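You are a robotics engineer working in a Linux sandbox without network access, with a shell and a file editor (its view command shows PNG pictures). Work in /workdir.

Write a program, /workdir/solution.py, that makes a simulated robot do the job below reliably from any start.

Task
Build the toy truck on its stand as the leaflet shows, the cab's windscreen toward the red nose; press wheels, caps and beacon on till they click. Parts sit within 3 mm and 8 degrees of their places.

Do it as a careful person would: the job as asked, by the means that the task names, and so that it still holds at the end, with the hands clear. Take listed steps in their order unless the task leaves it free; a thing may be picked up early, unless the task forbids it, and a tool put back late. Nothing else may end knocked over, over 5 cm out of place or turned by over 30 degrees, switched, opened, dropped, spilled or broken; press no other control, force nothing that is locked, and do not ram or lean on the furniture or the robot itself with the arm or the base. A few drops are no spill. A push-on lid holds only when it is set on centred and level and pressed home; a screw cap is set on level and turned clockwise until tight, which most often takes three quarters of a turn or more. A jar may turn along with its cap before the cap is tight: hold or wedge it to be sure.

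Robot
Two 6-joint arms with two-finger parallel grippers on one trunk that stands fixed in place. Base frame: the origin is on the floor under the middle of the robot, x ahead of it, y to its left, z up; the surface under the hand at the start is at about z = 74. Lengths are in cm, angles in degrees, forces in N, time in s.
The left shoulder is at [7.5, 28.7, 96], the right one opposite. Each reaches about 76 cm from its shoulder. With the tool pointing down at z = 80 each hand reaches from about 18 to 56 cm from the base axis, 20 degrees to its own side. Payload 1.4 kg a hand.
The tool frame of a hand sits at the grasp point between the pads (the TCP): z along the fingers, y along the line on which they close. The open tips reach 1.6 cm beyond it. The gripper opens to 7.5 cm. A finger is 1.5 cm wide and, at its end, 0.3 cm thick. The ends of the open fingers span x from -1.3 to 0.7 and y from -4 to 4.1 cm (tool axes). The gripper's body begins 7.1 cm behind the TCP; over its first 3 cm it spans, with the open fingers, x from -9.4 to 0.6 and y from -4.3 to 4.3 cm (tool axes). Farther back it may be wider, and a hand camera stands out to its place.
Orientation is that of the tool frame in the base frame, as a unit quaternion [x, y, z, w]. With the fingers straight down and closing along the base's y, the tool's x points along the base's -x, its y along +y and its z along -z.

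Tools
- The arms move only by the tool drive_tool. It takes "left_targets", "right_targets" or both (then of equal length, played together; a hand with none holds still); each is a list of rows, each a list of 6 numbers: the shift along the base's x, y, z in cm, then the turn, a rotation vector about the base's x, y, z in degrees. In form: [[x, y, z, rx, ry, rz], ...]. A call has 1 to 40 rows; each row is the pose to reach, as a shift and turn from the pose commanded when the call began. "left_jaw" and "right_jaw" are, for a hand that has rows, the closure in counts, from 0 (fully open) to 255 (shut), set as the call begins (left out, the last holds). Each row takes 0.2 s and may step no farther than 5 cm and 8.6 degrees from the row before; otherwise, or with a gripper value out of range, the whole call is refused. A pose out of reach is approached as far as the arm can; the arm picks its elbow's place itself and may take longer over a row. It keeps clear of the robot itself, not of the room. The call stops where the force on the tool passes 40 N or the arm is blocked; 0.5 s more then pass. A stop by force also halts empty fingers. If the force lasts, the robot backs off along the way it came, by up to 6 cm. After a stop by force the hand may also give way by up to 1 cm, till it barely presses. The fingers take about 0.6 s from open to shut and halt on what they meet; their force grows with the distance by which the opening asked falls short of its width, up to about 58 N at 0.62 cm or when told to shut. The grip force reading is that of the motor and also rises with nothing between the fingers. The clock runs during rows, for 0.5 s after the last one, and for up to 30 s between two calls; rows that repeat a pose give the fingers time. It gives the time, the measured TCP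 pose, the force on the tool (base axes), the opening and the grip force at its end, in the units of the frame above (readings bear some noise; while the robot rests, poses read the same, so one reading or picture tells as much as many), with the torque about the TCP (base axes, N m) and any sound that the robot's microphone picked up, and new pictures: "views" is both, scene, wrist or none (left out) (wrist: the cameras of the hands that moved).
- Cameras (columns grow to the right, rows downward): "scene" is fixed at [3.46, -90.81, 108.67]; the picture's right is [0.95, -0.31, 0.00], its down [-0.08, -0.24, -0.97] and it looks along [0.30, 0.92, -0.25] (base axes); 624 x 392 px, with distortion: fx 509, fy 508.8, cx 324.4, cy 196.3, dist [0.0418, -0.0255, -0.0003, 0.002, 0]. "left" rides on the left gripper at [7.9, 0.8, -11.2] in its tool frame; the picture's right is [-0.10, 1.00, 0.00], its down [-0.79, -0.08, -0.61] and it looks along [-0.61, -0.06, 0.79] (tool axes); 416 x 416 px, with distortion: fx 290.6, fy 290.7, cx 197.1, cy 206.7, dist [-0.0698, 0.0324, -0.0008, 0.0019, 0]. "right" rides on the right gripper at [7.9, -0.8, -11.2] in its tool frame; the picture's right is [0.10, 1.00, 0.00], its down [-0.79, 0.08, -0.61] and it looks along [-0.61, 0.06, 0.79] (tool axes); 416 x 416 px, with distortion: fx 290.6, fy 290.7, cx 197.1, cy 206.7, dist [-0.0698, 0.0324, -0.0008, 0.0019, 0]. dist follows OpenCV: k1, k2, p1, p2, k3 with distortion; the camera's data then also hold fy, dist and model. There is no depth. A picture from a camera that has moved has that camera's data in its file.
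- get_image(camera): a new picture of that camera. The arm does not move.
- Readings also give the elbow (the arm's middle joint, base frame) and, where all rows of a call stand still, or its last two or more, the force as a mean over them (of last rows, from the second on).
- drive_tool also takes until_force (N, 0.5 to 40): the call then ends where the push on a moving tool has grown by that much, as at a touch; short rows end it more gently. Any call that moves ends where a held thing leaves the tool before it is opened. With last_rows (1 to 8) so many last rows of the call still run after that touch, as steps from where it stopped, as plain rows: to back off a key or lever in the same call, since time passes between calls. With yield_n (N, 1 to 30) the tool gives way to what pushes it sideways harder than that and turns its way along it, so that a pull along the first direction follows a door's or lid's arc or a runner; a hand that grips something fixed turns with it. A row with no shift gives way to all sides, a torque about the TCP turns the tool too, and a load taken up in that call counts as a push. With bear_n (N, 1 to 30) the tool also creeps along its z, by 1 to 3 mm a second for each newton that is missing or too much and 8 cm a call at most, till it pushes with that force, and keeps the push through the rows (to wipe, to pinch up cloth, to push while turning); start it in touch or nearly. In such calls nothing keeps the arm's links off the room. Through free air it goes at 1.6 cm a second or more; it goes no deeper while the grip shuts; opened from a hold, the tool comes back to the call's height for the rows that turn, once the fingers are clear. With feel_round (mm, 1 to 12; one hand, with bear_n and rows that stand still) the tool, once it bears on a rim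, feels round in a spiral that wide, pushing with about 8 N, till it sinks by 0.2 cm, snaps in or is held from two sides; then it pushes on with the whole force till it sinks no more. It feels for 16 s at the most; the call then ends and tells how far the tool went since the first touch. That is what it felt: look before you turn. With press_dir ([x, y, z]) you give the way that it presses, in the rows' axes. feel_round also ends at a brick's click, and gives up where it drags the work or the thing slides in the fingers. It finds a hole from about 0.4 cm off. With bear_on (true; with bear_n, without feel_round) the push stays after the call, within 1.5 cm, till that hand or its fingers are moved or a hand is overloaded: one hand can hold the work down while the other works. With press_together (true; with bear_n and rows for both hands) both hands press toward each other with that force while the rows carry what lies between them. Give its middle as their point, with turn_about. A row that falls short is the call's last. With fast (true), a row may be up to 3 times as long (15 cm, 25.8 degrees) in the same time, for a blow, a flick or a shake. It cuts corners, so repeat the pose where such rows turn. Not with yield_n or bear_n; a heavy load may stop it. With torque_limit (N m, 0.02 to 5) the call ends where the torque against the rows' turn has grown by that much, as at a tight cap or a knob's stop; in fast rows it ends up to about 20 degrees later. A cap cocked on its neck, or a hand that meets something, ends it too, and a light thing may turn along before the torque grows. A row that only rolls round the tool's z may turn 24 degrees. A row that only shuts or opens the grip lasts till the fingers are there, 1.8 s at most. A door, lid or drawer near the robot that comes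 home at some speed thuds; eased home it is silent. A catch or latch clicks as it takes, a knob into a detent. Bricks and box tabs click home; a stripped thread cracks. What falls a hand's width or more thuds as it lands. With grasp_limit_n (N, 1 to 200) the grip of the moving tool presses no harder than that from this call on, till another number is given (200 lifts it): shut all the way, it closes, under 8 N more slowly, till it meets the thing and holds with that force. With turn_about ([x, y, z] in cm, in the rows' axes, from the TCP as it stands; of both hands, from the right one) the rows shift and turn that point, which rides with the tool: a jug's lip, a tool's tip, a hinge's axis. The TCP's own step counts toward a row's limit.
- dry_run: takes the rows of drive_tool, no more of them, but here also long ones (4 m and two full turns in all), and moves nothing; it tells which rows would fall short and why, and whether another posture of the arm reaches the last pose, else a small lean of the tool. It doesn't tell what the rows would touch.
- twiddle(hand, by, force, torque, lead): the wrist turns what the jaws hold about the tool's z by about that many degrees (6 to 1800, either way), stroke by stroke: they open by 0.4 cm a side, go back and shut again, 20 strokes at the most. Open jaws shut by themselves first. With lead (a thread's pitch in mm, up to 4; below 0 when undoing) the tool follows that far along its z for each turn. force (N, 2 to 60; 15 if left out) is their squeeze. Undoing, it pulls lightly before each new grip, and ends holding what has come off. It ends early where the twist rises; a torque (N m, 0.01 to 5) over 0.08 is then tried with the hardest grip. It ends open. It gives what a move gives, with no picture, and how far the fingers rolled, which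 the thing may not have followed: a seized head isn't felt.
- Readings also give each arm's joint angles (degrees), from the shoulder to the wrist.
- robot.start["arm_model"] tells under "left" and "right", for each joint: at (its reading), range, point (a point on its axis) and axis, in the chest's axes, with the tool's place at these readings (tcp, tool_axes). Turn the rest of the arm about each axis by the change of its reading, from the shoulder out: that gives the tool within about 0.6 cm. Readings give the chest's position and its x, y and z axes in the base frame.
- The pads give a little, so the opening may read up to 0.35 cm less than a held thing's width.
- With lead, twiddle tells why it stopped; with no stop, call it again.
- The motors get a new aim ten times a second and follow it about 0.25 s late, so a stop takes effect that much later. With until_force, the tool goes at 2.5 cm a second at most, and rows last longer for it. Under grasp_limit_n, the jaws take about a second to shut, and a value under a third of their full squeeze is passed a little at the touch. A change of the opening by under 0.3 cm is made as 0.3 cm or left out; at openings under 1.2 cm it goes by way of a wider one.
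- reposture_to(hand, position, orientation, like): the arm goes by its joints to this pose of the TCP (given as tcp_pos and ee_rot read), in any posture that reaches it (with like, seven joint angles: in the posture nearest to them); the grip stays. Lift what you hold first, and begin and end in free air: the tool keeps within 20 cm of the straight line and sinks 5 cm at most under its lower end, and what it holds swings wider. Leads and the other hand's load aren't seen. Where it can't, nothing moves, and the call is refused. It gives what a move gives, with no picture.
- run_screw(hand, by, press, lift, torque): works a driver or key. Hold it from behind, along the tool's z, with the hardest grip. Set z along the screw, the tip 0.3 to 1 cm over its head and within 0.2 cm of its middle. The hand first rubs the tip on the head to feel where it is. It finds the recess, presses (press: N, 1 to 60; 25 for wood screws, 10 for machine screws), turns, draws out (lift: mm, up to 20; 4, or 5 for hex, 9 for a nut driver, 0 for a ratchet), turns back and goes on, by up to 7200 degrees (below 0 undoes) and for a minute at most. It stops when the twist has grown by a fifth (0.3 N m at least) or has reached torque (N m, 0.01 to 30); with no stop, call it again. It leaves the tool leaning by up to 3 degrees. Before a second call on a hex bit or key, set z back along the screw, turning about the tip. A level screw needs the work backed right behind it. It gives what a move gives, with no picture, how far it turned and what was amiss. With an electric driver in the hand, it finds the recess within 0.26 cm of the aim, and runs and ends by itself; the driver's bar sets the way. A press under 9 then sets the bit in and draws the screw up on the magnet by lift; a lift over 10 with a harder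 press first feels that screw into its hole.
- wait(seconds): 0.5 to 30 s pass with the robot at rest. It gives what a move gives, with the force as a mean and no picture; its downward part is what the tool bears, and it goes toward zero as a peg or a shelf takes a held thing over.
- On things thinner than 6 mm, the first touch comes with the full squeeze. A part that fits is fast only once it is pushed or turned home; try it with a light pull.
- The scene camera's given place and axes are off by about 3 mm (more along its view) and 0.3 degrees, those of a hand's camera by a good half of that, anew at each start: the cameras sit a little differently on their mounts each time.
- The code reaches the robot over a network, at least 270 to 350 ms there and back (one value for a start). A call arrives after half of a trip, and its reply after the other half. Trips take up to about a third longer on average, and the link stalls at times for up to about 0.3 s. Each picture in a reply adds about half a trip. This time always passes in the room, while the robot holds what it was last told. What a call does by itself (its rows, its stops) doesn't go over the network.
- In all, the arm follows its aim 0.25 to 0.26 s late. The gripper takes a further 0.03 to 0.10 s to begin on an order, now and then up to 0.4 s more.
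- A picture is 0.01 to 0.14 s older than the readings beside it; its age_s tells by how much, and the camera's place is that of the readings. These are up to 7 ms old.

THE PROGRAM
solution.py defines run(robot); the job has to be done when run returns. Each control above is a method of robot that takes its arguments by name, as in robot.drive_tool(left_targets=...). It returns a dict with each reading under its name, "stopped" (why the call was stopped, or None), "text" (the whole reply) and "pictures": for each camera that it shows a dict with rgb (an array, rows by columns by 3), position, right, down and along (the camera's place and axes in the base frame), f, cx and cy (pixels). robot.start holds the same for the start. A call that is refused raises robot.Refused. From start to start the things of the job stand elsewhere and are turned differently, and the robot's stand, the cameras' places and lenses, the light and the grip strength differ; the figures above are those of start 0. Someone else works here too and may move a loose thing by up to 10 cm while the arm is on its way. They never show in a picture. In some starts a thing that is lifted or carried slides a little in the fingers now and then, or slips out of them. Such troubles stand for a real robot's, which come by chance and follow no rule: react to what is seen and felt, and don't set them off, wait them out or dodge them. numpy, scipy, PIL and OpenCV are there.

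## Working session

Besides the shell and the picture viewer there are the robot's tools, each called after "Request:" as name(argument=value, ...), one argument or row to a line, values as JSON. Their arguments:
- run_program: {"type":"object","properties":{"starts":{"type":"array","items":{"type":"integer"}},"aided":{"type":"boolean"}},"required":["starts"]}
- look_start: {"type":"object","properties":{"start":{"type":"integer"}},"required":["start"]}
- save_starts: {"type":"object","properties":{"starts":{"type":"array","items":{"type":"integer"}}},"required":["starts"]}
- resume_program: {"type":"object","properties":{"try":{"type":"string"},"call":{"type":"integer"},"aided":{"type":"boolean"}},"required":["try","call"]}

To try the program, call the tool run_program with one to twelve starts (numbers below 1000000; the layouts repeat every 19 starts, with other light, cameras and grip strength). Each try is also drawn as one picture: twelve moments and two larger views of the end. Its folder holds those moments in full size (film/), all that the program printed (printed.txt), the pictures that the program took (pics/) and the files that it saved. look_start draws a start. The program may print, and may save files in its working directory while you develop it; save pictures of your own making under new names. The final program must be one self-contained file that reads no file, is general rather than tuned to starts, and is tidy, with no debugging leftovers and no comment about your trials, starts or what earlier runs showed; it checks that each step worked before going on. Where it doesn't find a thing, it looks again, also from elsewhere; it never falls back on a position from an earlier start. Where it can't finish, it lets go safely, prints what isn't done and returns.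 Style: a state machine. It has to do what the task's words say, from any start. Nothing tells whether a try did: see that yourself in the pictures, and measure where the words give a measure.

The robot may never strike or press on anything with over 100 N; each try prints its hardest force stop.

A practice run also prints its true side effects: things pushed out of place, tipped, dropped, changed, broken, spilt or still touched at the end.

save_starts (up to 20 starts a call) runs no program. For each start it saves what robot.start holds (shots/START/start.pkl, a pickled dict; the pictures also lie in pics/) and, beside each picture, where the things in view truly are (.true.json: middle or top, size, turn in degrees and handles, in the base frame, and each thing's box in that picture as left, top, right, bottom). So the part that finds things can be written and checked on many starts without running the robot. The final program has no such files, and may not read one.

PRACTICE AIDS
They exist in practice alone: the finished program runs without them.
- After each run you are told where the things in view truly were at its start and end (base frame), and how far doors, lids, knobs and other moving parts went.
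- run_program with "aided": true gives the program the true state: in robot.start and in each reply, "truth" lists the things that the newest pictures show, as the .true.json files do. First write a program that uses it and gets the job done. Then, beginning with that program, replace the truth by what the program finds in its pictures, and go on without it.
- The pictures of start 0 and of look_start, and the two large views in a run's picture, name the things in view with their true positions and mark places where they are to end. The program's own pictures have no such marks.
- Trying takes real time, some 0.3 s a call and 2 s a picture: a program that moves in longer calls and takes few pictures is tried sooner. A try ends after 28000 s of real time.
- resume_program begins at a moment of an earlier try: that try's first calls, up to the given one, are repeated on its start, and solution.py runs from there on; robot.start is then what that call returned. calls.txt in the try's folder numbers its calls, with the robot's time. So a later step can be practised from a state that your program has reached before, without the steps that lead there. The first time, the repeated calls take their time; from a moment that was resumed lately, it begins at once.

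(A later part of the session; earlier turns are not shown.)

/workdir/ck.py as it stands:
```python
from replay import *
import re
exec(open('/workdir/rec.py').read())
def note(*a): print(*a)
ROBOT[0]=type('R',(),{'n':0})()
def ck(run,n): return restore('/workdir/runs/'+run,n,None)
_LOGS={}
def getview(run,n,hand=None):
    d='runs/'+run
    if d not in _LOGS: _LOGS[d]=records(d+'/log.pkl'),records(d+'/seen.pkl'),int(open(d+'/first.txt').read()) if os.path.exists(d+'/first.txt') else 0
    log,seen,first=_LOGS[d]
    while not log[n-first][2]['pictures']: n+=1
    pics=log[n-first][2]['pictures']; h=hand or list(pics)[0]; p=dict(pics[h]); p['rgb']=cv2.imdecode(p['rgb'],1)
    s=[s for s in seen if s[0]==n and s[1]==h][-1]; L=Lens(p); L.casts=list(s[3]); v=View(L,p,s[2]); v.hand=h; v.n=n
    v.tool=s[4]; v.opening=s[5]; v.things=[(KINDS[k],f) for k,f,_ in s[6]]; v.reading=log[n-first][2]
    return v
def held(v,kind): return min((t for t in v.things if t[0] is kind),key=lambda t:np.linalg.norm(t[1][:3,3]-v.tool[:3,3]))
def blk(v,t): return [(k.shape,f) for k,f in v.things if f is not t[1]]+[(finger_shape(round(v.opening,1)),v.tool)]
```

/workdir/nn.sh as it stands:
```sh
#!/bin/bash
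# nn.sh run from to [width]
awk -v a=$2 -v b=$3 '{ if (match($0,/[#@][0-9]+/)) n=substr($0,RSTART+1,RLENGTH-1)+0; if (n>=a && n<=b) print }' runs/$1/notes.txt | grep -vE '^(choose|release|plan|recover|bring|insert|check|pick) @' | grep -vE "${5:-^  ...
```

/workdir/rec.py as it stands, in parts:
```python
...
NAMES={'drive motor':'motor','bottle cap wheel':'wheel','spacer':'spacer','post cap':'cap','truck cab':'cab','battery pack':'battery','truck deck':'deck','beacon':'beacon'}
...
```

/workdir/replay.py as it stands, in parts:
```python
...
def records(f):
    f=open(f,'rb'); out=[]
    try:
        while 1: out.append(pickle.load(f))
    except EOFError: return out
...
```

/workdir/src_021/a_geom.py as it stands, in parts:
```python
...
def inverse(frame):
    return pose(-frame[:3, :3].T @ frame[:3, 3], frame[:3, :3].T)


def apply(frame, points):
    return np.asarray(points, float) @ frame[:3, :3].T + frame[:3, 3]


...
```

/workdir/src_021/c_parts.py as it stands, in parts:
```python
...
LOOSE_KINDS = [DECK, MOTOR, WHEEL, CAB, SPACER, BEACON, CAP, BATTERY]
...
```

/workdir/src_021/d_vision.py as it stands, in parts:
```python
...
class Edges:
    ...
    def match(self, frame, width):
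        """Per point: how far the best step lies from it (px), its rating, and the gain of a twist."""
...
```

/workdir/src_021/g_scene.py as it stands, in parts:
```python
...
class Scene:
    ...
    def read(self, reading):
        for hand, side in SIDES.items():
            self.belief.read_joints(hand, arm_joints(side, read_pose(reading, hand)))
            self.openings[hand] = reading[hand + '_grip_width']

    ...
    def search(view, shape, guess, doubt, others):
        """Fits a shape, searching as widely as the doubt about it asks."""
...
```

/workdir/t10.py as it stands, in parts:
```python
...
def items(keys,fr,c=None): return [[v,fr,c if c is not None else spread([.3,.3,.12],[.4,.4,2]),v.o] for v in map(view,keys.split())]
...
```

View /workdir/v/a.png

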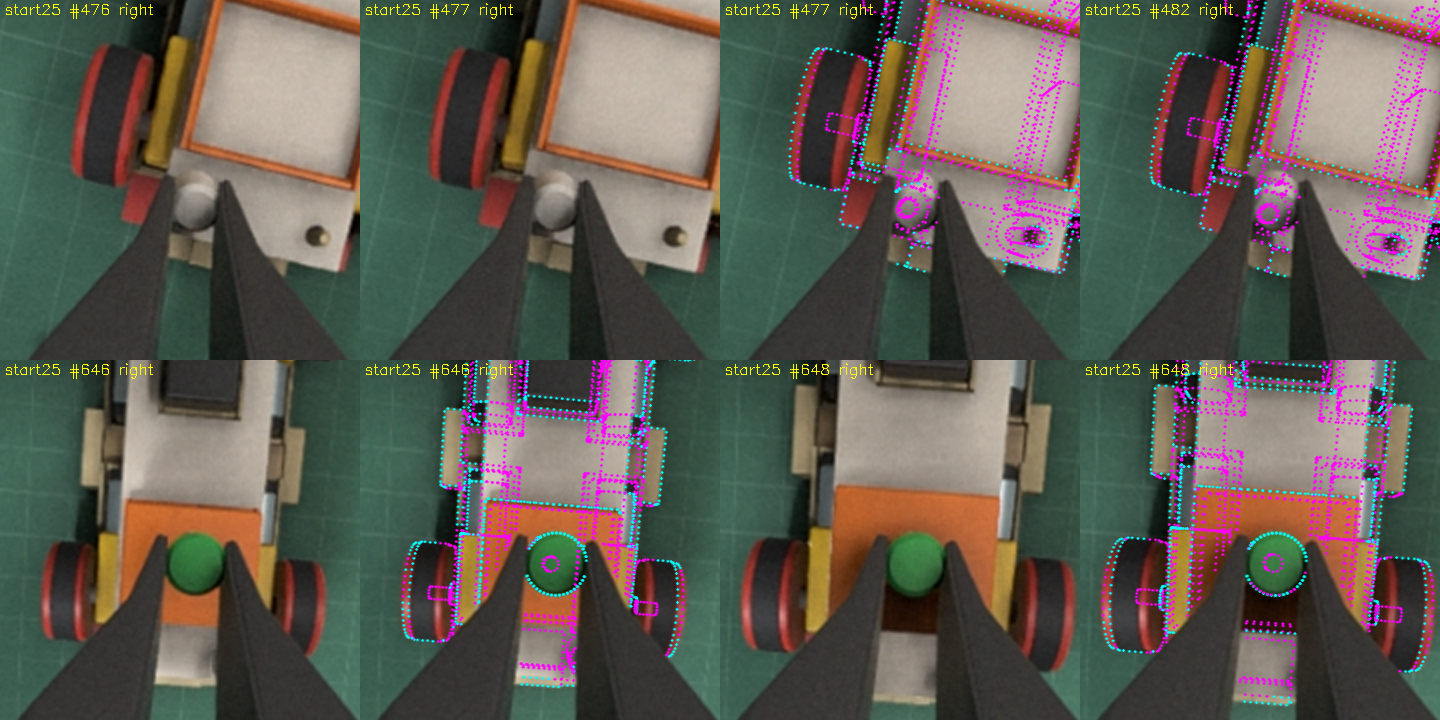

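```bash
cd /workdir && export OMP_NUM_THREADS=1 OPENBLAS_NUM_THREADS=1; cat > t87.py <<'E'
from ck import *
import sys
run,kind,a,b=sys.argv[1].replace('_','_start'),sys.argv[2],int(sys.argv[3]),int(sys.argv[4])
L=records('runs/'+run+'/log.pkl'); S={s[0]:s for s in records('runs/'+run+'/seen.pkl')}
KINDS={k.name:k for k in LOOSE_KINDS}
for n in range(a,b+1):
    if n in S:
        for k,F,t in S[n][6]:
            if k==kind:
                c=apply(F,KINDS[k].shape.middle); tr=[x for x in (L[n][2].get('truth') or []) if NAMES.get(x['name'])==kind and np.linalg.norm(np.array(x['centre'])-c)<2]
                D=[f for kk,f,_ in S[n][6] if kk=='deck'][0]; loc=inverse(D)@F
                print(n,S[n][1][0],t,c.round(2),'in deck',loc[:3,3].round(2),'up',loc[:3,2].round(2),'deck z %.2f'%D[2,3],[(x['centre'],x.get('size')) for x in tr])
E
python3 t87.py 021_25 cab 630 652; python3 t87.py 021_25 cab 696 712;  sed -n '/def relocate/,/^    def [a-z]*_[a-z]*(/p' src/g_scene.py | head -70
```

```text
630 r True [53.23  1.8  82.66] in deck [4.65 0.02 2.47] up [-0. -0.  1.] deck z 79.80 [([53.1, 2.0, 82.7], [4.0, 4.6, 4.4])]
631 r True [53.35  1.95 82.46] in deck [4.49 0.12 2.28] up [ 0. -0.  1.] deck z 79.80 [([53.2, 2.1, 82.5], [4.0, 4.6, 4.4])]
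633 r True [53.34  1.91 83.01] in deck [4.52 0.1  2.83] up [0. 0. 1.] deck z 79.79 [([53.2, 2.1, 83.0], [4.0, 4.6, 4.4])]
634 r True [53.18  1.84 82.73] in deck [ 4.6  -0.05  2.55] up [0.   0.01 1.  ] deck z 79.79 [([53.0, 2.0, 82.8], [4.0, 4.6, 4.4])]
635 r True [53.3   1.9  82.86] in deck [4.55 0.06 2.68] up [0. 0. 1.] deck z 79.79 [([53.1, 2.1, 82.9], [4.0, 4.6, 4.4])]
636 r True [53.23  1.87 82.18] in deck [4.57 0.01 2.  ] up [0. 0. 1.] deck z 79.79 [([53.1, 2.0, 82.2], [4.0, 4.6, 4.4])]
638 r True [53.18  1.94 81.95] in deck [ 4.5  -0.03  1.78] up [0. 0. 1.] deck z 79.79 [([53.1, 2.1, 82.0], [4.0, 4.6, 4.4])]
639 r False [53.03  2.02 82.13] in deck [ 4.43 -0.2   1.95] up [-0.03  0.05  1.  ] deck z 79.79 [([53.1, 2.1, 82.0], [4.0, 4.6, 4.4])]
640 r False [53.03  2.02 82.13] in deck [ 4.43 -0.2   1.95] up [-0.03  0.05  1.  ] deck z 79.79 [([53.1, 2.1, 82.0], [4.0, 4.6, 4.4])]
641 r False [53.03  2.02 82.13] in deck [ 4.43 -0.2   1.95] up [-0.03  0.05  1.  ] deck z 79.79 [([53.1, 2.1, 82.0], [4.0, 4.6, 4.4])]
644 r False [53.03  2.02 82.13] in deck [ 4.43 -0.2   1.95] up [-0.03  0.05  1.  ] deck z 79.79 [([53.1, 2.1, 82.0], [4.0, 4.6, 4.4])]
645 r False [53.03  2.02 82.13] in deck [ 4.43 -0.2   1.95] up [-0.03  0.05  1.  ] deck z 79.79 [([53.1, 2.1, 82.0], [4.0, 4.6, 4.4])]
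646 r True [53.08  1.94 81.75] in deck [ 4.51 -0.16  1.58] up [-0.03  0.05  1.  ] deck z 79.79 [([53.1, 2.1, 82.0], [4.0, 4.6, 4.4])]
647 r True [53.11  1.91 81.59] in deck [ 4.55 -0.13  1.41] up [-0.03  0.05  1.  ] deck z 79.79 [([53.1, 2.1, 82.0], [4.0, 4.6, 4.4])]
648 r True [53.16  1.92 81.53] in deck [ 4.56 -0.1   1.35] up [-0.03  0.05  1.  ] deck z 79.79 [([53.1, 2.1, 82.0], [4.0, 4.6, 4.4])]
650 r True [53.16  1.93 81.54] in deck [ 4.56 -0.09  1.37] up [-0.03  0.05  1.  ] deck z 79.79 [([53.1, 2.1, 82.0], [4.0, 4.6, 4.4])]
651 r True [53.17  1.92 81.53] in deck [ 4.56 -0.09  1.36] up [-0.03  0.05  1.  ] deck z 79.79 [([53.1, 2.1, 82.0], [4.0, 4.6, 4.4])]
652 r True [53.18  1.92 81.53] in deck [ 4.56 -0.08  1.36] up [-0.03  0.05  1.  ] deck z 79.79 [([53.1, 2.1, 82.0], [4.0, 4.6, 4.4])]
697 l False [53.17  1.9  81.65] in deck [ 4.58 -0.05  1.49] up [-0.03  0.05  1.  ] deck z 79.79 [([53.1, 2.8, 82.3], [4.0, 4.6, 4.4])]
698 l False [53.17  1.9  81.65] in deck [ 4.58 -0.05  1.49] up [-0.03  0.05  1.  ] deck z 79.79 [([53.1, 2.8, 82.3], [4.0, 4.6, 4.4])]
699 l False [53.17  1.88 81.66] in deck [ 4.58 -0.05  1.48] up [-0.03  0.05  1.  ] deck z 79.79 [([53.1, 2.8, 82.3], [4.0, 4.6, 4.4])]
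700 l False [53.18  2.38 81.85] in deck [4.11 0.02 1.68] up [-0.08 -0.07  0.99] deck z 79.79 [([53.1, 2.8, 82.3], [4.0, 4.6, 4.4])]
703 l False [53.18  2.38 81.85] in deck [4.11 0.02 1.68] up [-0.08 -0.07  0.99] deck z 79.79 [([53.1, 2.8, 82.3], [4.0, 4.6, 4.4])]
704 l False [53.18  2.38 81.85] in deck [4.11 0.02 1.68] up [-0.08 -0.07  0.99] deck z 79.78 [([53.1, 2.8, 82.3], [4.0, 4.6, 4.4])]
705 l True [53.26  2.62 82.19] in deck [3.75 0.09 2.03] up [ 0.19 -0.01  0.98] deck z 79.77 [([53.1, 2.8, 82.3], [4.0, 4.6, 4.4])]
706 l True [53.21  2.61 82.27] in deck [3.76 0.05 2.11] up [ 0.19 -0.01  0.98] deck z 79.77 [([53.1, 2.8, 82.3], [4.0, 4.6, 4.4])]
708 l True [53.2   2.61 82.29] in deck [3.75 0.02 2.14] up [ 0.19 -0.01  0.98] deck z 79.77 [([53.1, 2.8, 82.3], [4.0, 4.6, 4.4])]
709 l True [53.2   2.61 82.29] in deck [3.75 0.02 2.14] up [ 0.19 -0.01  0.98] deck z 79.77 [([53.1, 2.8, 82.3], [4.0, 4.6, 4.4])]
712 l True [53.17  2.62 82.26] in deck [3.74 0.01 2.12] up [ 0.19 -0.01  0.98] deck z 79.77 [([53.0, 2.8, 82.3], [4.0, 4.6, 4.4])]
    def relocate(self, view, thing, doubt, earlier=None):
        """Seeks a thing that may have moved by about this much (base axes), and moves it if it is clearly elsewhere.

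        A held thing has moved only if the new pose suits this view far better than it suits an earlier one.
        """
        guess, others, tracked = self.frame(thing), self.blockers(view.hand, thing), view.fits.get(thing)
        twists = np.random.default_rng(0).multivariate_normal(np.zeros(6), doubt, 16) * (np.arange(16) > 0)[:, None]
        wide = doubt + self.belief.doubt(thing, (view.hand, 'camera'))
        fits = [Fit(thing.shape, guess, wide, [view], others, (6, 3, 1.5, 0.9), twisted(guess, twist)) for twist in twists]
        fit = max(fits, key=lambda fit: fit.support * (fit.match + fit.quality) * np.exp(-0.01 * fit.surprise))
        before = tracked.quality + tracked.match if tracked and tracked.surprise < 12 else 0.7
        fit.taken = fit.quality + fit.match > max(before + 0.22, 1.1) and fit.support > 6 and fit.surprise < 25
        if fit.taken and earlier:
            earlier.camera = view.camera
            trials = [Fit(thing.shape, frame, spread(0.01, 0.1), [shown], others, (1.2,))
                      for shown in (view, earlier) for frame in (fit.frame, guess)]
            fit.taken = np.dot([1, -1, -1, 1], [trial.quality + trial.match for trial in trials]) > 0.5
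        if fit.taken:
            axes = np.kron(np.eye(2), self.frame(self.belief.parents[thing])[:3, :3])
            self.belief.loosen(thing, axes.T @ doubt @ axes)
            self.accept(view, thing, fit)
            view.fits[thing] = fit
        return fit.taken

    def settle(self, thing):
        """A part that is nearly in one of its resting poses is in that pose."""
        frame, kind = self.frame(thing), thing.kind
        if kind is DECK:
            return
        for rest, height, _ in kind.rests:
            up = unit(frame[2, :3] * ([1, 1, 0] if abs(rest[2, 2]) < 0.5 else EZ) + 1e-9) if kind.spun else rest[2]
            level = height + (MAT_LEVEL if self.off_mat(frame[:3, 3]) < 0 else TABLE_LEVEL)
            settled = pose((*frame[:2, 3], level), swing(frame[:3, :3] @ up, EZ) @ frame[:3, :3])
            change, sureness = twist_between(frame, settled), np.diag([0, 0, 0.03 ** -2, (0.7 * DEG) ** -2, (0.7 * DEG) ** -2, 0])
            if change @ np.linalg.solve(self.belief.doubt(thing, None) + spread(0.06, 7 / kind.shape.radius), change) < 12:
                self.belief.absorb(thing, None, np.eye(4), settled, sureness, np.zeros(6), alone=True)
                return

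    def filling(self, view, thing, frame):
        """How much of a part at this pose shows its colours; None if too little of it would be in sight."""
        points = apply(frame, thing.shape.cloud[::3])
        shown = view.sees(points, self.blockers(view.hand, thing))
        if shown.mean() < 0.25 or np.linalg.norm(frame[:3, 3] - view.camera[:3, 3]) > 26:
            return None
        pixels = view.project(points[shown])[None]
        return np.max([sample(view.share(colour), pixels)[0] for colour in thing.kind.colours], axis=0).mean()

    def shows_post(self, view, top, without):
```

```bash
cd /workdir && cat src/f_belief.py | sed -n 1,173p
```

```text
# ---------------------------------------------------------------- the estimate

def carry(offset):
    """Takes a twist about one point into the same motion about a point at this offset from it."""
    result = np.eye(6)
    result[:3, 3:] = np.cross(offset, np.eye(3))
    return result


class Belief:
    """A Kalman filter over the arms' errors and the poses of all things.

    A pose is kept in the frame of its parent: a hand, another thing, or None for the room. An arm's
    errors are a shift and tilt of its base, the offsets of its joints, how they give under load, and
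    a play that is lost as the arm moves on. Together they turn the fingertips, but hardly shift them.
    """

    ARM_SPREAD = np.r_[[1.5] * 3, [0.4 * DEG] * 3, np.array([1.5, 2, 2, 4, 3, 3]) * DEG,
                       np.array([0, 0.15, 0.3, 0.7, 1.0, 0.7]) * DEG]
    PLAY = np.array([0.1, 0.1, 0.15, 0.25, 0.25, 0.25]) * DEG
    PLAY_SPAN = 40 * DEG
    TIP_SPREAD = 0.6
    PIVOT = np.array([40.0, 0.0, MAT_LEVEL])

    def __init__(self):
        self.values, self.parents, self.slots, self.joints = {}, {}, {}, {}
        self.covariance = np.zeros((0, 0))
        for hand in SIDES:
            deviations = np.r_[self.ARM_SPREAD, self.PLAY]
            self.put(hand, np.zeros(len(deviations)), np.diag(deviations ** 2))
        for hand, side in SIDES.items():
            for x, y in ((28, 30), (35, 0), (52, 15)):
                self.joints[hand] = arm_joints(side, pose((x, side * y, 80), DOWN))
                gain = self.linearised(hand)[1][:3]
                shared = self.covariance @ gain.T
                self.covariance -= shared @ np.linalg.solve(gain @ shared + self.TIP_SPREAD ** 2 * np.eye(3), shared.T)
        self.joints = {}

    def put(self, key, value, covariance, parent=None):
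        """Begins an estimate anew."""
        if key not in self.slots:
            self.slots[key] = slice(len(self.covariance), len(self.covariance) + len(covariance))
            self.covariance = np.pad(self.covariance, (0, len(covariance)))
        slot = self.slots[key]
        self.covariance[slot, :] = self.covariance[:, slot] = 0
        self.covariance[slot, slot] = covariance
        self.values[key], self.parents[key] = value, parent

    def drop(self, key):
        slot = self.slots.pop(key)
        self.covariance = np.delete(np.delete(self.covariance, slot, axis=0), slot, axis=1)
        for name, other in self.slots.items():
            if other.start > slot.start:
                self.slots[name] = slice(other.start - 6, other.stop - 6)
        del self.values[key], self.parents[key]

    def loosen(self, key, covariance):
        self.covariance[self.slots[key], self.slots[key]] += covariance

    def loosen_arm(self, hand, shift=0.1):
        """Allows for a play well beyond the usual, and for the work having been pushed along the table."""
        self.loosen(hand, np.diag(np.r_[shift, shift, 0, 0, 0, 0.2 * DEG, np.zeros(12), 3 * self.PLAY] ** 2))

    def read_joints(self, hand, joints):
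        moved = np.linalg.norm(joints - self.joints.get(hand, joints))
        keep = np.exp(-moved / self.PLAY_SPAN - 0.03 * min(moved / DEG, 1))
        play = slice(self.slots[hand].stop - 6, self.slots[hand].stop)
        self.values[hand] = self.values[hand] * np.r_[np.ones(18), np.full(6, keep)]
        self.covariance[play, :] *= keep
        self.covariance[:, play] *= keep
        self.covariance[play, play] += np.diag(self.PLAY ** 2 * (1 - keep ** 2))
        self.joints[hand] = joints

    def arm_base(self, hand):
        errors = self.values[hand]
        return pose(errors[:3]) @ about(self.PIVOT, turn(errors[3:6]))

    def joint_errors(self, hand, joints):
        errors = self.values[hand]
        keep = np.exp(-np.linalg.norm(joints - self.joints[hand], axis=-1, keepdims=True) / self.PLAY_SPAN)
        return errors[6:12] + errors[12:18] * joint_loads(SIDES[hand], joints) + errors[18:] * keep

    def tool_at(self, hand, joints):
        """Where the tool truly is at these joint readings."""
        return self.arm_base(hand) @ arm_chain(SIDES[hand], joints + self.joint_errors(hand, joints))[2]

    def joints_for(self, hand, tools):
        """The joint readings at which the tool truly has these poses."""
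        true = arm_joints(SIDES[hand], inverse(self.arm_base(hand)) @ tools)
        return true - self.joint_errors(hand, true - self.joint_errors(hand, true))

    def joints_near(self, hand, tool):
        """The joint readings for a pose in free air; if the arm is too short, the tool leans back toward the shoulder."""
        axis = unit(np.cross(tool[:3, 3] - SHOULDER * [1, SIDES[hand], 1], EZ))
        leans = np.arange(0, 31, 2) * DEG
        joints = self.joints_for(hand, np.array([pose(tool[:3, 3], turn(axis, lean) @ tool[:3, :3]) for lean in leans]))
        return joints[(np.minimum(joint_room(joints), 3 * DEG) - 0.2 * leans).argmax()]

    def frame(self, key):
        if key is None:
            return np.eye(4)
        if key in SIDES:
            return self.tool_at(key, self.joints[key])
        return self.frame(self.parents[key]) @ self.values[key]

    def linearised(self, key):
        """A pose in the room, and how its twist follows from the filter's state."""
        gain = np.zeros((6, len(self.covariance)))
        if key is None:
            return np.eye(4), gain
        if key in SIDES:
            joints, base = self.joints[key], self.arm_base(key)
            points, axes, tool = arm_chain(SIDES[key], joints + self.joint_errors(key, joints))
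            points, axes, tool = apply(base, points), axes @ base[:3, :3].T, base @ tool
            turns = np.c_[np.cross(axes, tool[:3, 3] - points), axes].T
            gain[:, self.slots[key]] = np.c_[carry(tool[:3, 3] - self.PIVOT), turns,
                                             turns * joint_loads(SIDES[key], joints), turns]
            return tool, gain
        parent, gain = self.linearised(self.parents[key])
        frame = parent @ self.values[key]
        gain = carry(frame[:3, 3] - parent[:3, 3]) @ gain
        gain[:, self.slots[key]] += np.kron(np.eye(2), parent[:3, :3])
        return frame, gain

    def relative(self, key, other):
        """A pose in the room, and how it moves with the state against another one."""
        frame, gain = self.linearised(key)
        base, base_gain = self.linearised(other)
        return frame, base, gain - carry(frame[:3, 3] - base[:3, 3]) @ base_gain

    def doubt(self, key, other):
        """Covariance, in base axes, of one pose as seen from another."""
        gain = self.relative(key, other)[2]
        return gain @ self.covariance @ gain.T

    def hand_over(self, key, parent):
        """From now on the thing keeps its place against this parent."""
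        frame, base, gain = self.relative(key, parent)
        gain = np.kron(np.eye(2), base[:3, :3].T) @ gain
        slot, shared = self.slots[key], gain @ self.covariance
        own = shared @ gain.T
        self.covariance[slot, :], self.covariance[:, slot] = shared, shared.T
        self.covariance[slot, slot] = own
        self.values[key], self.parents[key] = inverse(base) @ frame, parent

    def absorb(self, key, other, anchor, frame, information, pull, alone=False):
        """Takes in a finding: with the other at the anchor, the thing would lie about at this frame.

        The finding's log likelihood is pull . t - t . information . t / 2 for a twist t of the frame.
        With alone, no estimate but the thing's own is changed.
        """
        before, step = dict(self.values), np.zeros(len(self.covariance))
        for _ in range(3):
            now, base, gain = self.relative(key, other)
            motion = anchor @ inverse(base)
            gain = np.kron(np.eye(2), motion[:3, :3]) @ gain
            error = twist_between(frame, motion @ now) - gain @ step
            shared = self.covariance @ gain.T
            weight = shared @ np.linalg.inv(np.eye(6) + information @ gain @ shared)
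            last, step = step, weight @ (pull - information @ error)
            for name, slot in self.slots.items():
                self.values[name] = before[name] + step[slot] if name in SIDES else twisted(before[name], step[slot])
            if np.abs(gain @ (step - last)).max() < 0.01:
                break
        learnt = weight @ information @ shared.T
        if alone:
            self.values = {**before, key: self.values[key]}
            kept = np.ones(len(learnt), bool)
            kept[self.slots[key]] = False
            learnt[np.ix_(kept, kept)] = 0
        self.covariance -= learnt
        self.covariance = (self.covariance + self.covariance.T) / 2
```

```bash
cd /workdir && ./nn.sh 021_start27 258 352 150; ./nn.sh 021_start20 392 403 170;  ./nn.sh 021_start23 358 369 170
```

```text
 I mouth wheel #258 off [0.04 0.03 1.21] ang 0.1 F [2. -0. 3.] w 4.08 
 I adv #259 off [0.06 0.08 0.4] ang 1.3 F [2. -1. 3.] w 4.08 
 I adv #260 off [0.03 -0.01 0.12] ang 0.4 F [2. -0. 5.] w 4.08 
 I in #260 off [0.03 -0.01 0.12] ang 0.4 F [2. -0. 5.] w 4.08 
 I verdict #262 wheel True 0.7551365
 I sits wheel #262 off [-0.02 0.01 0.22] ang 0.7 F [-1. 1. -2.] w 4.76 
squeeze @262 wheel left
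 I jaws #266 3.77 57.8 heard: snap
 I verdict #268 wheel True 0.8081861
 I sits wheel #268 off [-0.01 -0.01 0.02] ang 0.4 F [-1. 1. -3.] w 4.96 
study @268 wheel left
 move wheel right w 4.2 cost 4.6 z [0.56 0.59 -0.58] [-0. 0.57 -0.82] from [30. 22.7 75.9] to [38.5 -28.7 77.3] rest
 I jaws #274 4.08 58.2 
put_down @276 wheel right
 SETBACK @276 put_down: no clear way for the right hand
put_down @277 wheel right
study @281 wheel right
 move wheel right w 4.2 cost 4.8 z [0.29 0.76 -0.58] [-0. 0.57 -0.82] from [29.8 22.6 75.9] to [38.5 -28.7 77.3] rest
 I jaws #288 4.08 58.1 
put_down @290 wheel right
study @295 wheel right
 move wheel right w 4.2 cost 1.0 z [-0. 0.2 -0.98] [0.18 -0.01 -0.98] from [38.3 -28.7 77.2] to [42.9 -9.1 78.1] seat
 I jaws #301 4.08 57.9 
 I mouth wheel #306 off [-0.01 -0.02 1.25] ang 0.1 F [0. 1. 2.] w 4.08 
 I adv #307 off [-0.03 0.07 0.64] ang 0.5 F [1. 1. 1.] w 4.08 
 I adv #308 off [0.14 -0.17 1.67] ang 0.4 F [-1. -2. -3.] w 4.08 
 I mouth wheel #310 off [-0.03 0.02 1.25] ang 0.1 F [2. 0. 3.] w 4.08 
 I adv #311 off [-0.02 0.03 0.58] ang 0.7 F [1. 1. 3.] w 4.08 
 I adv #312 off [-0.03 -0. 0.45] ang 1.4 F [-2. 5. -1.] w 4.08 
 I in #312 off [-0.03 -0. 0.45] ang 1.4 F [-2. 5. -1.] w 4.08 
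 I verdict #314 wheel False 0.41336837
 I verdict #315 wheel False 0.43257198
 SETBACK @315 check: the wheel does not sit in its place
study @316 wheel right
 SETBACK @318 study: the wheel is not to be seen clearly
search @319 wheel right
study @320 wheel right
 move wheel right w 4.2 cost 5.3 z [0.7 -0.11 -0.71] [-0.24 0.66 -0.71] from [41.9 -9.3 75.9] to [35.5 -31.7 77.3] rest
 I jaws #325 4.08 58.2 
put_down @327 wheel right
study @331 wheel right
 move wheel right w 4.2 cost 1.5 z [0.06 -0.16 -0.99] [0.17 0. -0.99] from [35.7 -31.6 77.2] to [43.2 -9.3 78.2] seat
 I jaws #336 4.05 57.2 
 relocate #340 motor cha:73,91/45/1 sta:62,89/8/1 mot:67,91/33/1 mot:68,93/35/3 whe:56,85/9/0 whe:53,93/11/0 dec:49,77/46/3 cab:82,95/27/1
 SETBACK @340 insert: the motor may have left its place
put_down @341 wheel right
 I adv #343 off [22.12 -4.56 7.21] ang 70.9 F [0. 1. 0.] w 4.05 
 I verdict #346 motor False 0.8569516
 I verdict #347 motor False 0.88856167
 SETBACK @347 check: the motor does not sit in its place
study @348 motor right
 move motor right w 1.86 cost 3.9 z [-0.29 0.08 -0.95] [0. 0.09 -1.] from [45.5 -7.2 78.4] to [45.4 -7.2 78.2] seat
 I verdict #392 cap True 0.86281765
 I sits cap #392 off [-0. 0. 0.] ang 0.0 F [0. -0. -1.] w 1.89 
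study @392 cap right
 move cap right w 1.3 cost 1.0 z [0.02 -0.02 -1.] [0.01 -0. -1.] from [53.7 -35.9 75.8] to [49.7 -22.2 80.7] seat
 I jaws #398 1.18 54.9 
 relocate #402 cap dec:53,66/80/0 sta:44,64/38/2 cha:53,88/29/1 mot:69,99/17/0 mot:20,75/2/1! mot:41,72/21/1 mot:31,35/7/0! whe:54,79/22/1 whe:65,98/10/0 whe:68,100/9/0 c
 SETBACK @402 insert: the right hand cannot reach that far
put_down @403 cap right
 I adv #358 off [-0.03 -0.04 0.05] ang [-0.1 0. -0.] F [-1. -1. 0.] w 5.51 
 I in #358 off [-0.03 -0.04 0.05] ang [-0.1 0. -0.] F [-1. -1. 0.] w 5.51 
 I verdict #360 deck True 0.7902303
 I sits deck #360 off [0.03 -0.03 -0.02] ang [0.5 -0.1 0.] F [0. 1. -2.] w 6.12 
study @360 cap right
 move cap right w 1.3 cost 0.9 z [0.02 -0.03 -1.] [0. -0. -1.] from [41.5 -45.5 74.7] to [44.9 -17.1 80.7] seat
 I jaws #365 1.14 50.6 
 relocate #368 cap dec:58,79/81/3 sta:69,81/13/1 cha:54,89/23/0 mot:65,76/27/0 mot:49,73/12/1 mot:43,61/15/1 whe:49,64/15/0 whe:54,94/19/0 cap:59,87/17/13 cab:71,81/58/1 
 SETBACK @368 insert: the right hand cannot reach that far
put_down @368 cap right
```

```bash
cd /workdir && cat > t88.py <<'E'
import glob,re,sys,numpy as np,collections
D=collections.defaultdict(list)
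for f in sorted(sum([glob.glob('runs/%s_start*/notes.txt'%b) for b in sys.argv[1:]],[])):
    L=open(f).read().split('\n'); kind=None
    for i,l in enumerate(L):
        m=re.match(r'release @\d+ (\w+)',l)
        if m:
            kind=m[1]; o=re.search(r'off \[([^\]]*)\]',L[i+1])
            nxt=next((x for x in L[i+1:] if 'SETBACK' in x or x.startswith('study') or x.startswith('finish')),'')
            if o: D[kind].append((float(o[1].split()[2]),'SETBACK' in nxt and 'check' in nxt,f[5:16]+l[7:12]))
for k,v in D.items():
    z=np.array([x[0] for x in v]); print(k,len(z),np.percentile(z,[0,10,50,90,97,100]).round(2),'bad:',[(x[0],x[2]) for x in v if x[1]])
print(sorted(x[0] for x in D['wheel'])[-16:])
E
python3 t88.py 020 021; sed -n '/def jostle/,/^    def [a-z_]*(self/p' src/g_scene.py
```

```text
motor 96 [-0.12 -0.05  0.    0.1   0.17  0.27] bad: [(0.27, '021_start28 @310')]
wheel 86 [0.08 0.1  0.15 0.22 0.25 0.45] bad: [(0.45, '021_start27 @312')]
spacer 80 [2.21 2.46 2.58 2.7  2.82 2.85] bad: []
deck 20 [0.04 0.05 0.2  0.26 0.27 0.28] bad: []
cap 80 [-0.2  -0.03  0.03  0.1   0.15  0.21] bad: []
battery 18 [-0.01  0.02  0.06  0.11  0.12  0.12] bad: []
cab 20 [-0.1  -0.04  0.07  0.21  0.25  0.26] bad: [(0.26, '020_start14 @613')]
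beacon 18 [0.03 0.05 0.13 0.25 0.28 0.3 ] bad: []
[0.2, 0.2, 0.2, 0.21, 0.21, 0.21, 0.21, 0.22, 0.22, 0.22, 0.22, 0.23, 0.25, 0.25, 0.28, 0.45]
    def jostle(self, share=1.0):
        """Allows for the chassis to have moved within the play of its stand."""
        self.belief.loosen(self.chassis, share ** 2 * spread([0.06, 0.06, 0.01], [0.3, 0.1, 1.2]))

    @staticmethod
    def in_sight(view, frame, shape):
        middle = apply(frame, shape.middle)
        depth = (middle - view.camera[:3, 3]) @ view.camera[:3, 2]
        if shape.radius > 20:
            return True
        if not 3 < depth < 30 + 8 * shape.radius:
            return False
        pixel, reach = view.project(middle), view.lens.f * shape.radius / depth
        return (pixel > -reach).all() and (pixel < np.array(view.lens.size) + reach).all()

    @staticmethod
    def search(view, shape, guess, doubt, others):
        """Fits a shape, searching as widely as the doubt about it asks."""
        distance = np.linalg.norm(apply(guess, shape.middle) - view.camera[:3, 3])
        across = view.camera[:3, :2]
        blur = np.sqrt(np.trace(across.T @ doubt[:3, :3] @ across) / 2) * view.lens.f / distance
        doubt = doubt + spread(0.01, 0.05)
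        starts = [guess]
        if blur > 1.5:
            edges = Edges(view, shape, guess, 0, others)
            if len(edges.points):
                shifts = edges.best_shifts(min(3 * blur + 2, 60), 3 if blur > 5 else 1)
                eye = view.camera[:3, 3]
                middle = edges.pixels.mean(axis=0)
                starts = [about(eye, swing(view.rays(middle), view.rays(middle + shift))) @ guess for shift in shifts]
        widths = (6, 4, 2.5, 1.5, 0.9) if blur > 5 else (3, 1.5, 0.9)
        fits = [Fit(shape, guess, doubt, [view], others, widths, start) for start in starts]
        return max(fits, key=lambda fit: fit.support)

    def accept(self, view, key, fit, floor=None):
```

```bash
cd /workdir && export OMP_NUM_THREADS=1 OPENBLAS_NUM_THREADS=1; ./nn.sh 021_start29 410 430 170; python3 - <<'E'
from ck import *
run='021_start29'; L=records('runs/'+run+'/log.pkl'); S={s[0]:s for s in records('runs/'+run+'/seen.pkl')}
for n in range(410,431):
    if n in S:
        d={k:F for k,F,t in S[n][6]}; tr={x['name']:x['centre'] for x in L[n][2].get('truth') or []}
        print(n,S[n][1][0],'mat',d['mat'][:2,3],'cha',d['chassis'][:3,3],'deck',d['deck'][:3,3],tr.get('truck deck'),[v for k,v in tr.items() if 'mat' in k or 'stand' in k])
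E
grep -n "def observe" -A62 src/g_scene.py
```

```text
put_down @410 cap right
study @414 cap right
 move cap left w 1.3 cost 3.1 z [-0.24 -0.72 -0.64] [-0.21 -0.61 -0.77] from [40.8 9.6 75.7] to [44.9 0.2 80.7] seat
 I jaws #420 1.18 52.6 
 I mouth cap #430 off [-0.05 0.04 1.14] ang 0.3 F [-1. -4. 1.] w 1.15 
410 r mat [42.83 -8.15] cha [42.85 -8.18 77.09] deck [42.85 -8.12 79.81] [43.0, -8.5, 79.9] []
411 r mat [42.83 -8.15] cha [42.85 -8.18 77.09] deck [42.85 -8.12 79.81] [43.0, -8.5, 79.9] []
414 r mat [42.83 -8.15] cha [42.85 -8.18 77.09] deck [42.85 -8.12 79.81] [43.0, -8.5, 79.9] []
416 l mat [42.83 -8.15] cha [42.85 -8.18 77.09] deck [42.86 -8.12 79.81] [43.0, -8.5, 79.9] []
417 l mat [42.83 -8.15] cha [42.85 -8.18 77.1 ] deck [42.85 -8.12 79.82] [43.0, -8.5, 79.9] []
418 l mat [42.83 -8.15] cha [43.16 -8.16 77.11] deck [43.23 -8.1  79.84] [43.0, -8.5, 79.9] []
421 l mat [42.83 -8.15] cha [43.91 -7.67 77.31] deck [44.11 -7.51 80.06] [43.0, -8.5, 79.9] []
422 l mat [42.83 -8.15] cha [43.77 -7.61 77.34] deck [43.82 -7.44 80.16] [43.0, -8.5, 79.9] []
424 l mat [42.83 -8.15] cha [42.87 -8.13 77.18] deck [42.89 -8.03 80.  ] [43.0, -8.5, 79.9] []
425 l mat [42.83 -8.15] cha [42.87 -8.14 77.15] deck [42.89 -8.04 79.97] [43.0, -8.5, 79.9] []
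426 l mat [42.83 -8.15] cha [42.87 -8.14 77.14] deck [42.89 -8.04 79.95] [43.0, -8.5, 79.9] []
427 l mat [42.83 -8.15] cha [42.87 -8.15 77.13] deck [42.89 -8.04 79.94] [43.0, -8.5, 79.9] []
428 l mat [42.83 -8.15] cha [42.87 -8.15 77.13] deck [42.89 -8.04 79.93] [43.0, -8.5, 79.9] []
429 l mat [42.83 -8.15] cha [42.86 -8.15 77.12] deck [42.89 -8.04 79.93] [43.0, -8.5, 79.9] []
430 l mat [42.83 -8.15] cha [42.86 -8.15 77.12] deck [42.89 -8.05 79.92] [43.0, -8.5, 79.9] []
119:    def observe(self, hand, picture):
120-        """Takes in a picture: corrects the camera's pose and the poses of the things in it."""
121-        tool = camera_pose(picture) @ inverse(self.mounts[hand])
122-        self.belief.read_joints(hand, arm_joints(SIDES[hand], tool))
123-        view = View(self.lenses[hand], picture, self.frame((hand, 'camera')))
124-        view.hand, view.fits = hand, {}
125-        view.anchored = bool(self.mat) and self.anchor(view)
126-        for thing in sorted(self.things, key=lambda thing: (not thing.sure, thing is not self.lead, -thing.shape.radius)):
127-            if not (thing is self.mat and view.anchored or thing in (self.mat, self.stand) and hand not in self.calibrated):
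128-                self.track(view, thing)
129-                if not view.anchored and thing in view.fits and view.fits[thing].taken:
130-                    view.anchored = self.anchor(view)
131-        for thing in [thing for thing in self.things if not thing.fitted and not self.holder(thing)]:
132-            if thing.misses > (2.5 if thing.sure else min(thing.sightings, 2) - 0.1):
133-                self.forget(thing)
134-        if view.anchored:
135-            self.note_cover(view)
136-        return view
137-
138-    def note_cover(self, view):
139-        """Keeps track of where the mat was last seen bare."""
140-        points = apply(self.frame(self.mat), MAT_CELLS)
141-        index = np.flatnonzero(unit(view.camera[:3, 3] - points)[:, 2] > 0.45)
142-        index = index[view.sees(points[index], self.blockers(view.hand, self.mat))]
143-        if len(index):
144-            self.cover[index] += 0.5 * ((sample(view.bare, view.project(points[index])[None])[0] < 0.3) - self.cover[index])
145-
146-    def anchor(self, view):
147-        """Places the camera by the mat's grid, unless one line might be taken for the next. Tells whether it did."""
148-        guess, camera, eye = self.frame(self.mat), (view.hand, 'camera'), view.camera[:3, 3]
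149-        others = self.blockers(view.hand, self.mat)
150-        lines = Lines(view, GRID, guess, 0, others)
151-        if len(lines.points) < 8:
152-            return False
153-        middle = apply(guess, lines.points.mean(axis=0))
154-        slide = (np.eye(3) - np.outer(middle - eye, EZ) / (middle - eye)[2]) @ carry(middle - guess[:3, 3])[:3]
155-        doubt, lever = self.belief.doubt(self.mat, camera), carry(guess[:3, 3] - eye)
156-        leeway = 1.45 - 2.5 * np.sqrt(np.linalg.eigvalsh(slide @ doubt @ slide.T).max())
157-        fits = [Fit(GRID, guess, doubt + lever @ spread(0.1, 0.5) @ lever.T, [view], others, (3, 1.5, 0.8, 0.5), guess @ pose(shift))
158-                for shift in (np.zeros(3), lines.nearest_shift(guess)) if np.abs(shift).max() < leeway]
159-        fit = max(fits, key=lambda fit: fit.support, default=None)
160-        if not fit or fit.support < 4 or Lines(view, GRID, fit.frame, 0, others).contrast() < 2:
161-            return False
162-        step, quality = self.grid_step(view, fit.frame)
163-        if quality < 0.45 and view.hand not in self.calibrated:
164-            return False
165-        self.calibrated.add(view.hand)
166-        if step.any():
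167-            self.belief.loosen_arm(view.hand, 2.0)
168-            fit = Fit(GRID, guess, doubt + spread(2, 0.5), [view], others, (0.8, 0.5), fit.frame @ pose(step))
169-        change, floor = twist_between(guess, fit.frame), lever @ spread(0.012, 0.04) @ lever.T
170-        if change @ np.linalg.solve(doubt + fit.covariance + floor, change) > 40:
171-            self.belief.loosen_arm(view.hand)
172-        self.accept(view, self.mat, fit, floor)
173-        return True
174-
175-    def grid_step(self, view, grid):
176-        """By how many squares the truck shows a fit of the grid to be off, and how well the truck then fits."""
177-        def quality(step):
178-            move = grid @ pose(step) @ inverse(self.frame(self.mat))
179-            others = self.blockers(view.hand, self.lead, move)
180-            fit = Fit(self.lead.shape, move @ self.frame(self.lead), spread(0.08, 1), [view], others, (1.5, 0.9))
181-            return fit.quality if fit.expected > 60 else 0
```

```bash
cd /workdir && grep -n "def accept" -A12 src/g_scene.py; grep -n "def track" -A48 src/g_scene.py; ./nn.sh 021_start29 416 425 200 XXXX | grep '^ #'; export OMP_NUM_THREADS=1 OPENBLAS_NUM_THREADS=1; python3 show.py 021_start29 4 0.95 - +417 +418 +421 +422
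```

```text
250:    def accept(self, view, key, fit, floor=None):
251-        """Puts a fit into the filter, trusting it no further than a floor, or than shapes and lenses allow."""
252-        if floor is None:
253-            offset = fit.frame[:3, 3] - view.camera[:3, 3]
254-            distance = np.linalg.norm(offset)
255-            depth = 0.04 if key in SIDES else 5.0 if self.holder(key) else 0.006 * distance ** 2 / key.shape.radius
256-            floor = spread([0.0008 * distance, 0.0008 * distance, max(depth, 0.003 * distance)], 0.15, swing(EZ, unit(offset)))
257-            floor += spread(0.15, 0.3) * (key is self.mat or key is self.leaflet)
258-        damping = np.linalg.inv(np.eye(6) + fit.information @ floor)
259-        self.belief.absorb(key, (view.hand, 'camera'), view.camera, fit.frame, damping @ fit.information,
260-                           damping @ fit.pull, alone=key is self.leaflet or fit.quality < 0.5 and view.hand in self.calibrated)
261-        view.camera = self.frame((view.hand, 'camera'))
262-        if key not in SIDES:
191:    def track(self, view, thing):
192-        guess = self.frame(thing)
193-        if not self.in_sight(view, guess, thing.shape):
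194-            return
195-        if thing not in (self.stand, self.mat):
196-            self.belief.loosen(thing, spread(0.005, 0.05))
197-        others = self.blockers(view.hand, thing)
198-        doubt = self.belief.doubt(thing, (view.hand, 'camera'))
199-        fit = self.search(view, thing.shape, guess, doubt, others)
200-        for shift, angle, poor in ((0.25, 1.5, 0.45), (1.0, 3, 0.3)) if thing is self.lead else ():
201-            if fit.expected > 60 and (fit.surprise > 20 or fit.quality < poor):
202-                wider = self.search(view, thing.shape, guess, doubt + spread(shift, angle), others)
203-                if wider.quality > max(self.GOOD, fit.quality + 0.08 * (fit.surprise < 20)) - 0.01:
204-                    fit = wider
205-                    self.jostle(4 * shift if view.anchored else 1)
206-                    if not view.anchored:
207-                        self.belief.loosen_arm(view.hand, 0.4 * shift)
208-        view.fits[thing] = fit
209-        fit.taken = max(fit.quality, fit.match - 0.2) > self.GOOD and fit.support > 6 and fit.surprise < 40
210-        if fit.taken:
211-            self.accept(view, thing, fit)
212-        elif fit.expected > 14 and thing.kind in LOOSE_KINDS:
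213-            patch = Patch(view, thing.kind, view.project(apply(guess, thing.kind.anchor)), others)
214-            thing.misses += 1 if patch.filling(guess) < 0.55 else 0.3
215-
216-    def jostle(self, share=1.0):
217-        """Allows for the chassis to have moved within the play of its stand."""
218-        self.belief.loosen(self.chassis, share ** 2 * spread([0.06, 0.06, 0.01], [0.3, 0.1, 1.2]))
219-
220-    @staticmethod
221-    def in_sight(view, frame, shape):
222-        middle = apply(frame, shape.middle)
223-        depth = (middle - view.camera[:3, 3]) @ view.camera[:3, 2]
224-        if shape.radius > 20:
225-            return True
226-        if not 3 < depth < 30 + 8 * shape.radius:
227-            return False
228-        pixel, reach = view.project(middle), view.lens.f * shape.radius / depth
229-        return (pixel > -reach).all() and (pixel < np.array(view.lens.size) + reach).all()
230-
231-    @staticmethod
232-    def search(view, shape, guess, doubt, others):
233-        """Fits a shape, searching as widely as the doubt about it asks."""
234-        distance = np.linalg.norm(apply(guess, shape.middle) - view.camera[:3, 3])
235-        across = view.camera[:3, :2]
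236-        blur = np.sqrt(np.trace(across.T @ doubt[:3, :3] @ across) / 2) * view.lens.f / distance
237-        doubt = doubt + spread(0.01, 0.05)
238-        starts = [guess]
239-        if blur > 1.5:
 #416 l dec:74,91/47/1 sta:62,86/21/0 cha:45,83/18/0 mot:35,56/6/0! mot:94,98/10/0 whe:67,91/13/0 spa:86,100/21/0 spa:78,99/20/0 cap:69,89/47/2 cap:38,89/26/0
 #417 l dec:44,81/90/2 sta:50,94/17/0 cha:36,80/29/1 mot:22,87/7/1 mot:32,97/10/0 whe:36,83/7/0 whe:43,85/18/0 whe:51,84/13/1 spa:92,100/29/1 spa:90,100/27/0 cap:66,92/46/0 cap:46,79/4/0! cab:62,94/37
 #418 l dec:59,80/103/16 sta:23,32/2/0! cha:14,48/8/1! mot:6,61/0/0! mot:31,79/3/0! mot:7,63/3/0! whe:10,40/1/0! whe:10,26/4/4! whe:6,18/1/8! spa:4,29/0/0! spa:10,85/1/0! spa:84,100/26/24 cap:7,28/1/0
 #421 l dec:63,69/121/3 sta:51,71/8/1 cha:6,33/4/3! mot:5,52/0/0! mot:8,34/0/2! mot:4,16/0/6! whe:0,6/0/0! spa:6,56/0/0! spa:7,61/1/0! spa:12,64/4/0! cap:0,0/0/0! cap:27,97/8/1
 #422 l dec:48,81/87/17 sta:54,87/5/1! cha:17,44/11/6! mot:5,52/0/1! mot:12,32/2/3! whe:29,55/14/3! whe:38,67/4/1! spa:69,88/16/2 spa:86,96/34/8 cap:23,89/10/0 cap:58,85/15/1 cab:75,95/20/1
 #424 l dec:58,88/91/5 sta:61,90/39/0 cha:25,63/28/1 mot:54,77/28/3 mot:63,95/32/3 mot:82,98/28/0 mot:37,74/9/0 whe:56,87/19/1 whe:48,74/16/1 whe:69,88/25/4 cap:18,65/7/0 cap:29,73/20/2
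 #425 l dec:57,90/84/15 sta:55,86/28/0 cha:26,62/29/0 mot:58,79/30/1 mot:66,96/30/0 mot:83,96/28/0 mot:34,71/4/0! whe:49,71/16/1 whe:48,69/14/0 whe:72,92/26/1 cap:29,76/12/0 cap:29,76/20/0
```

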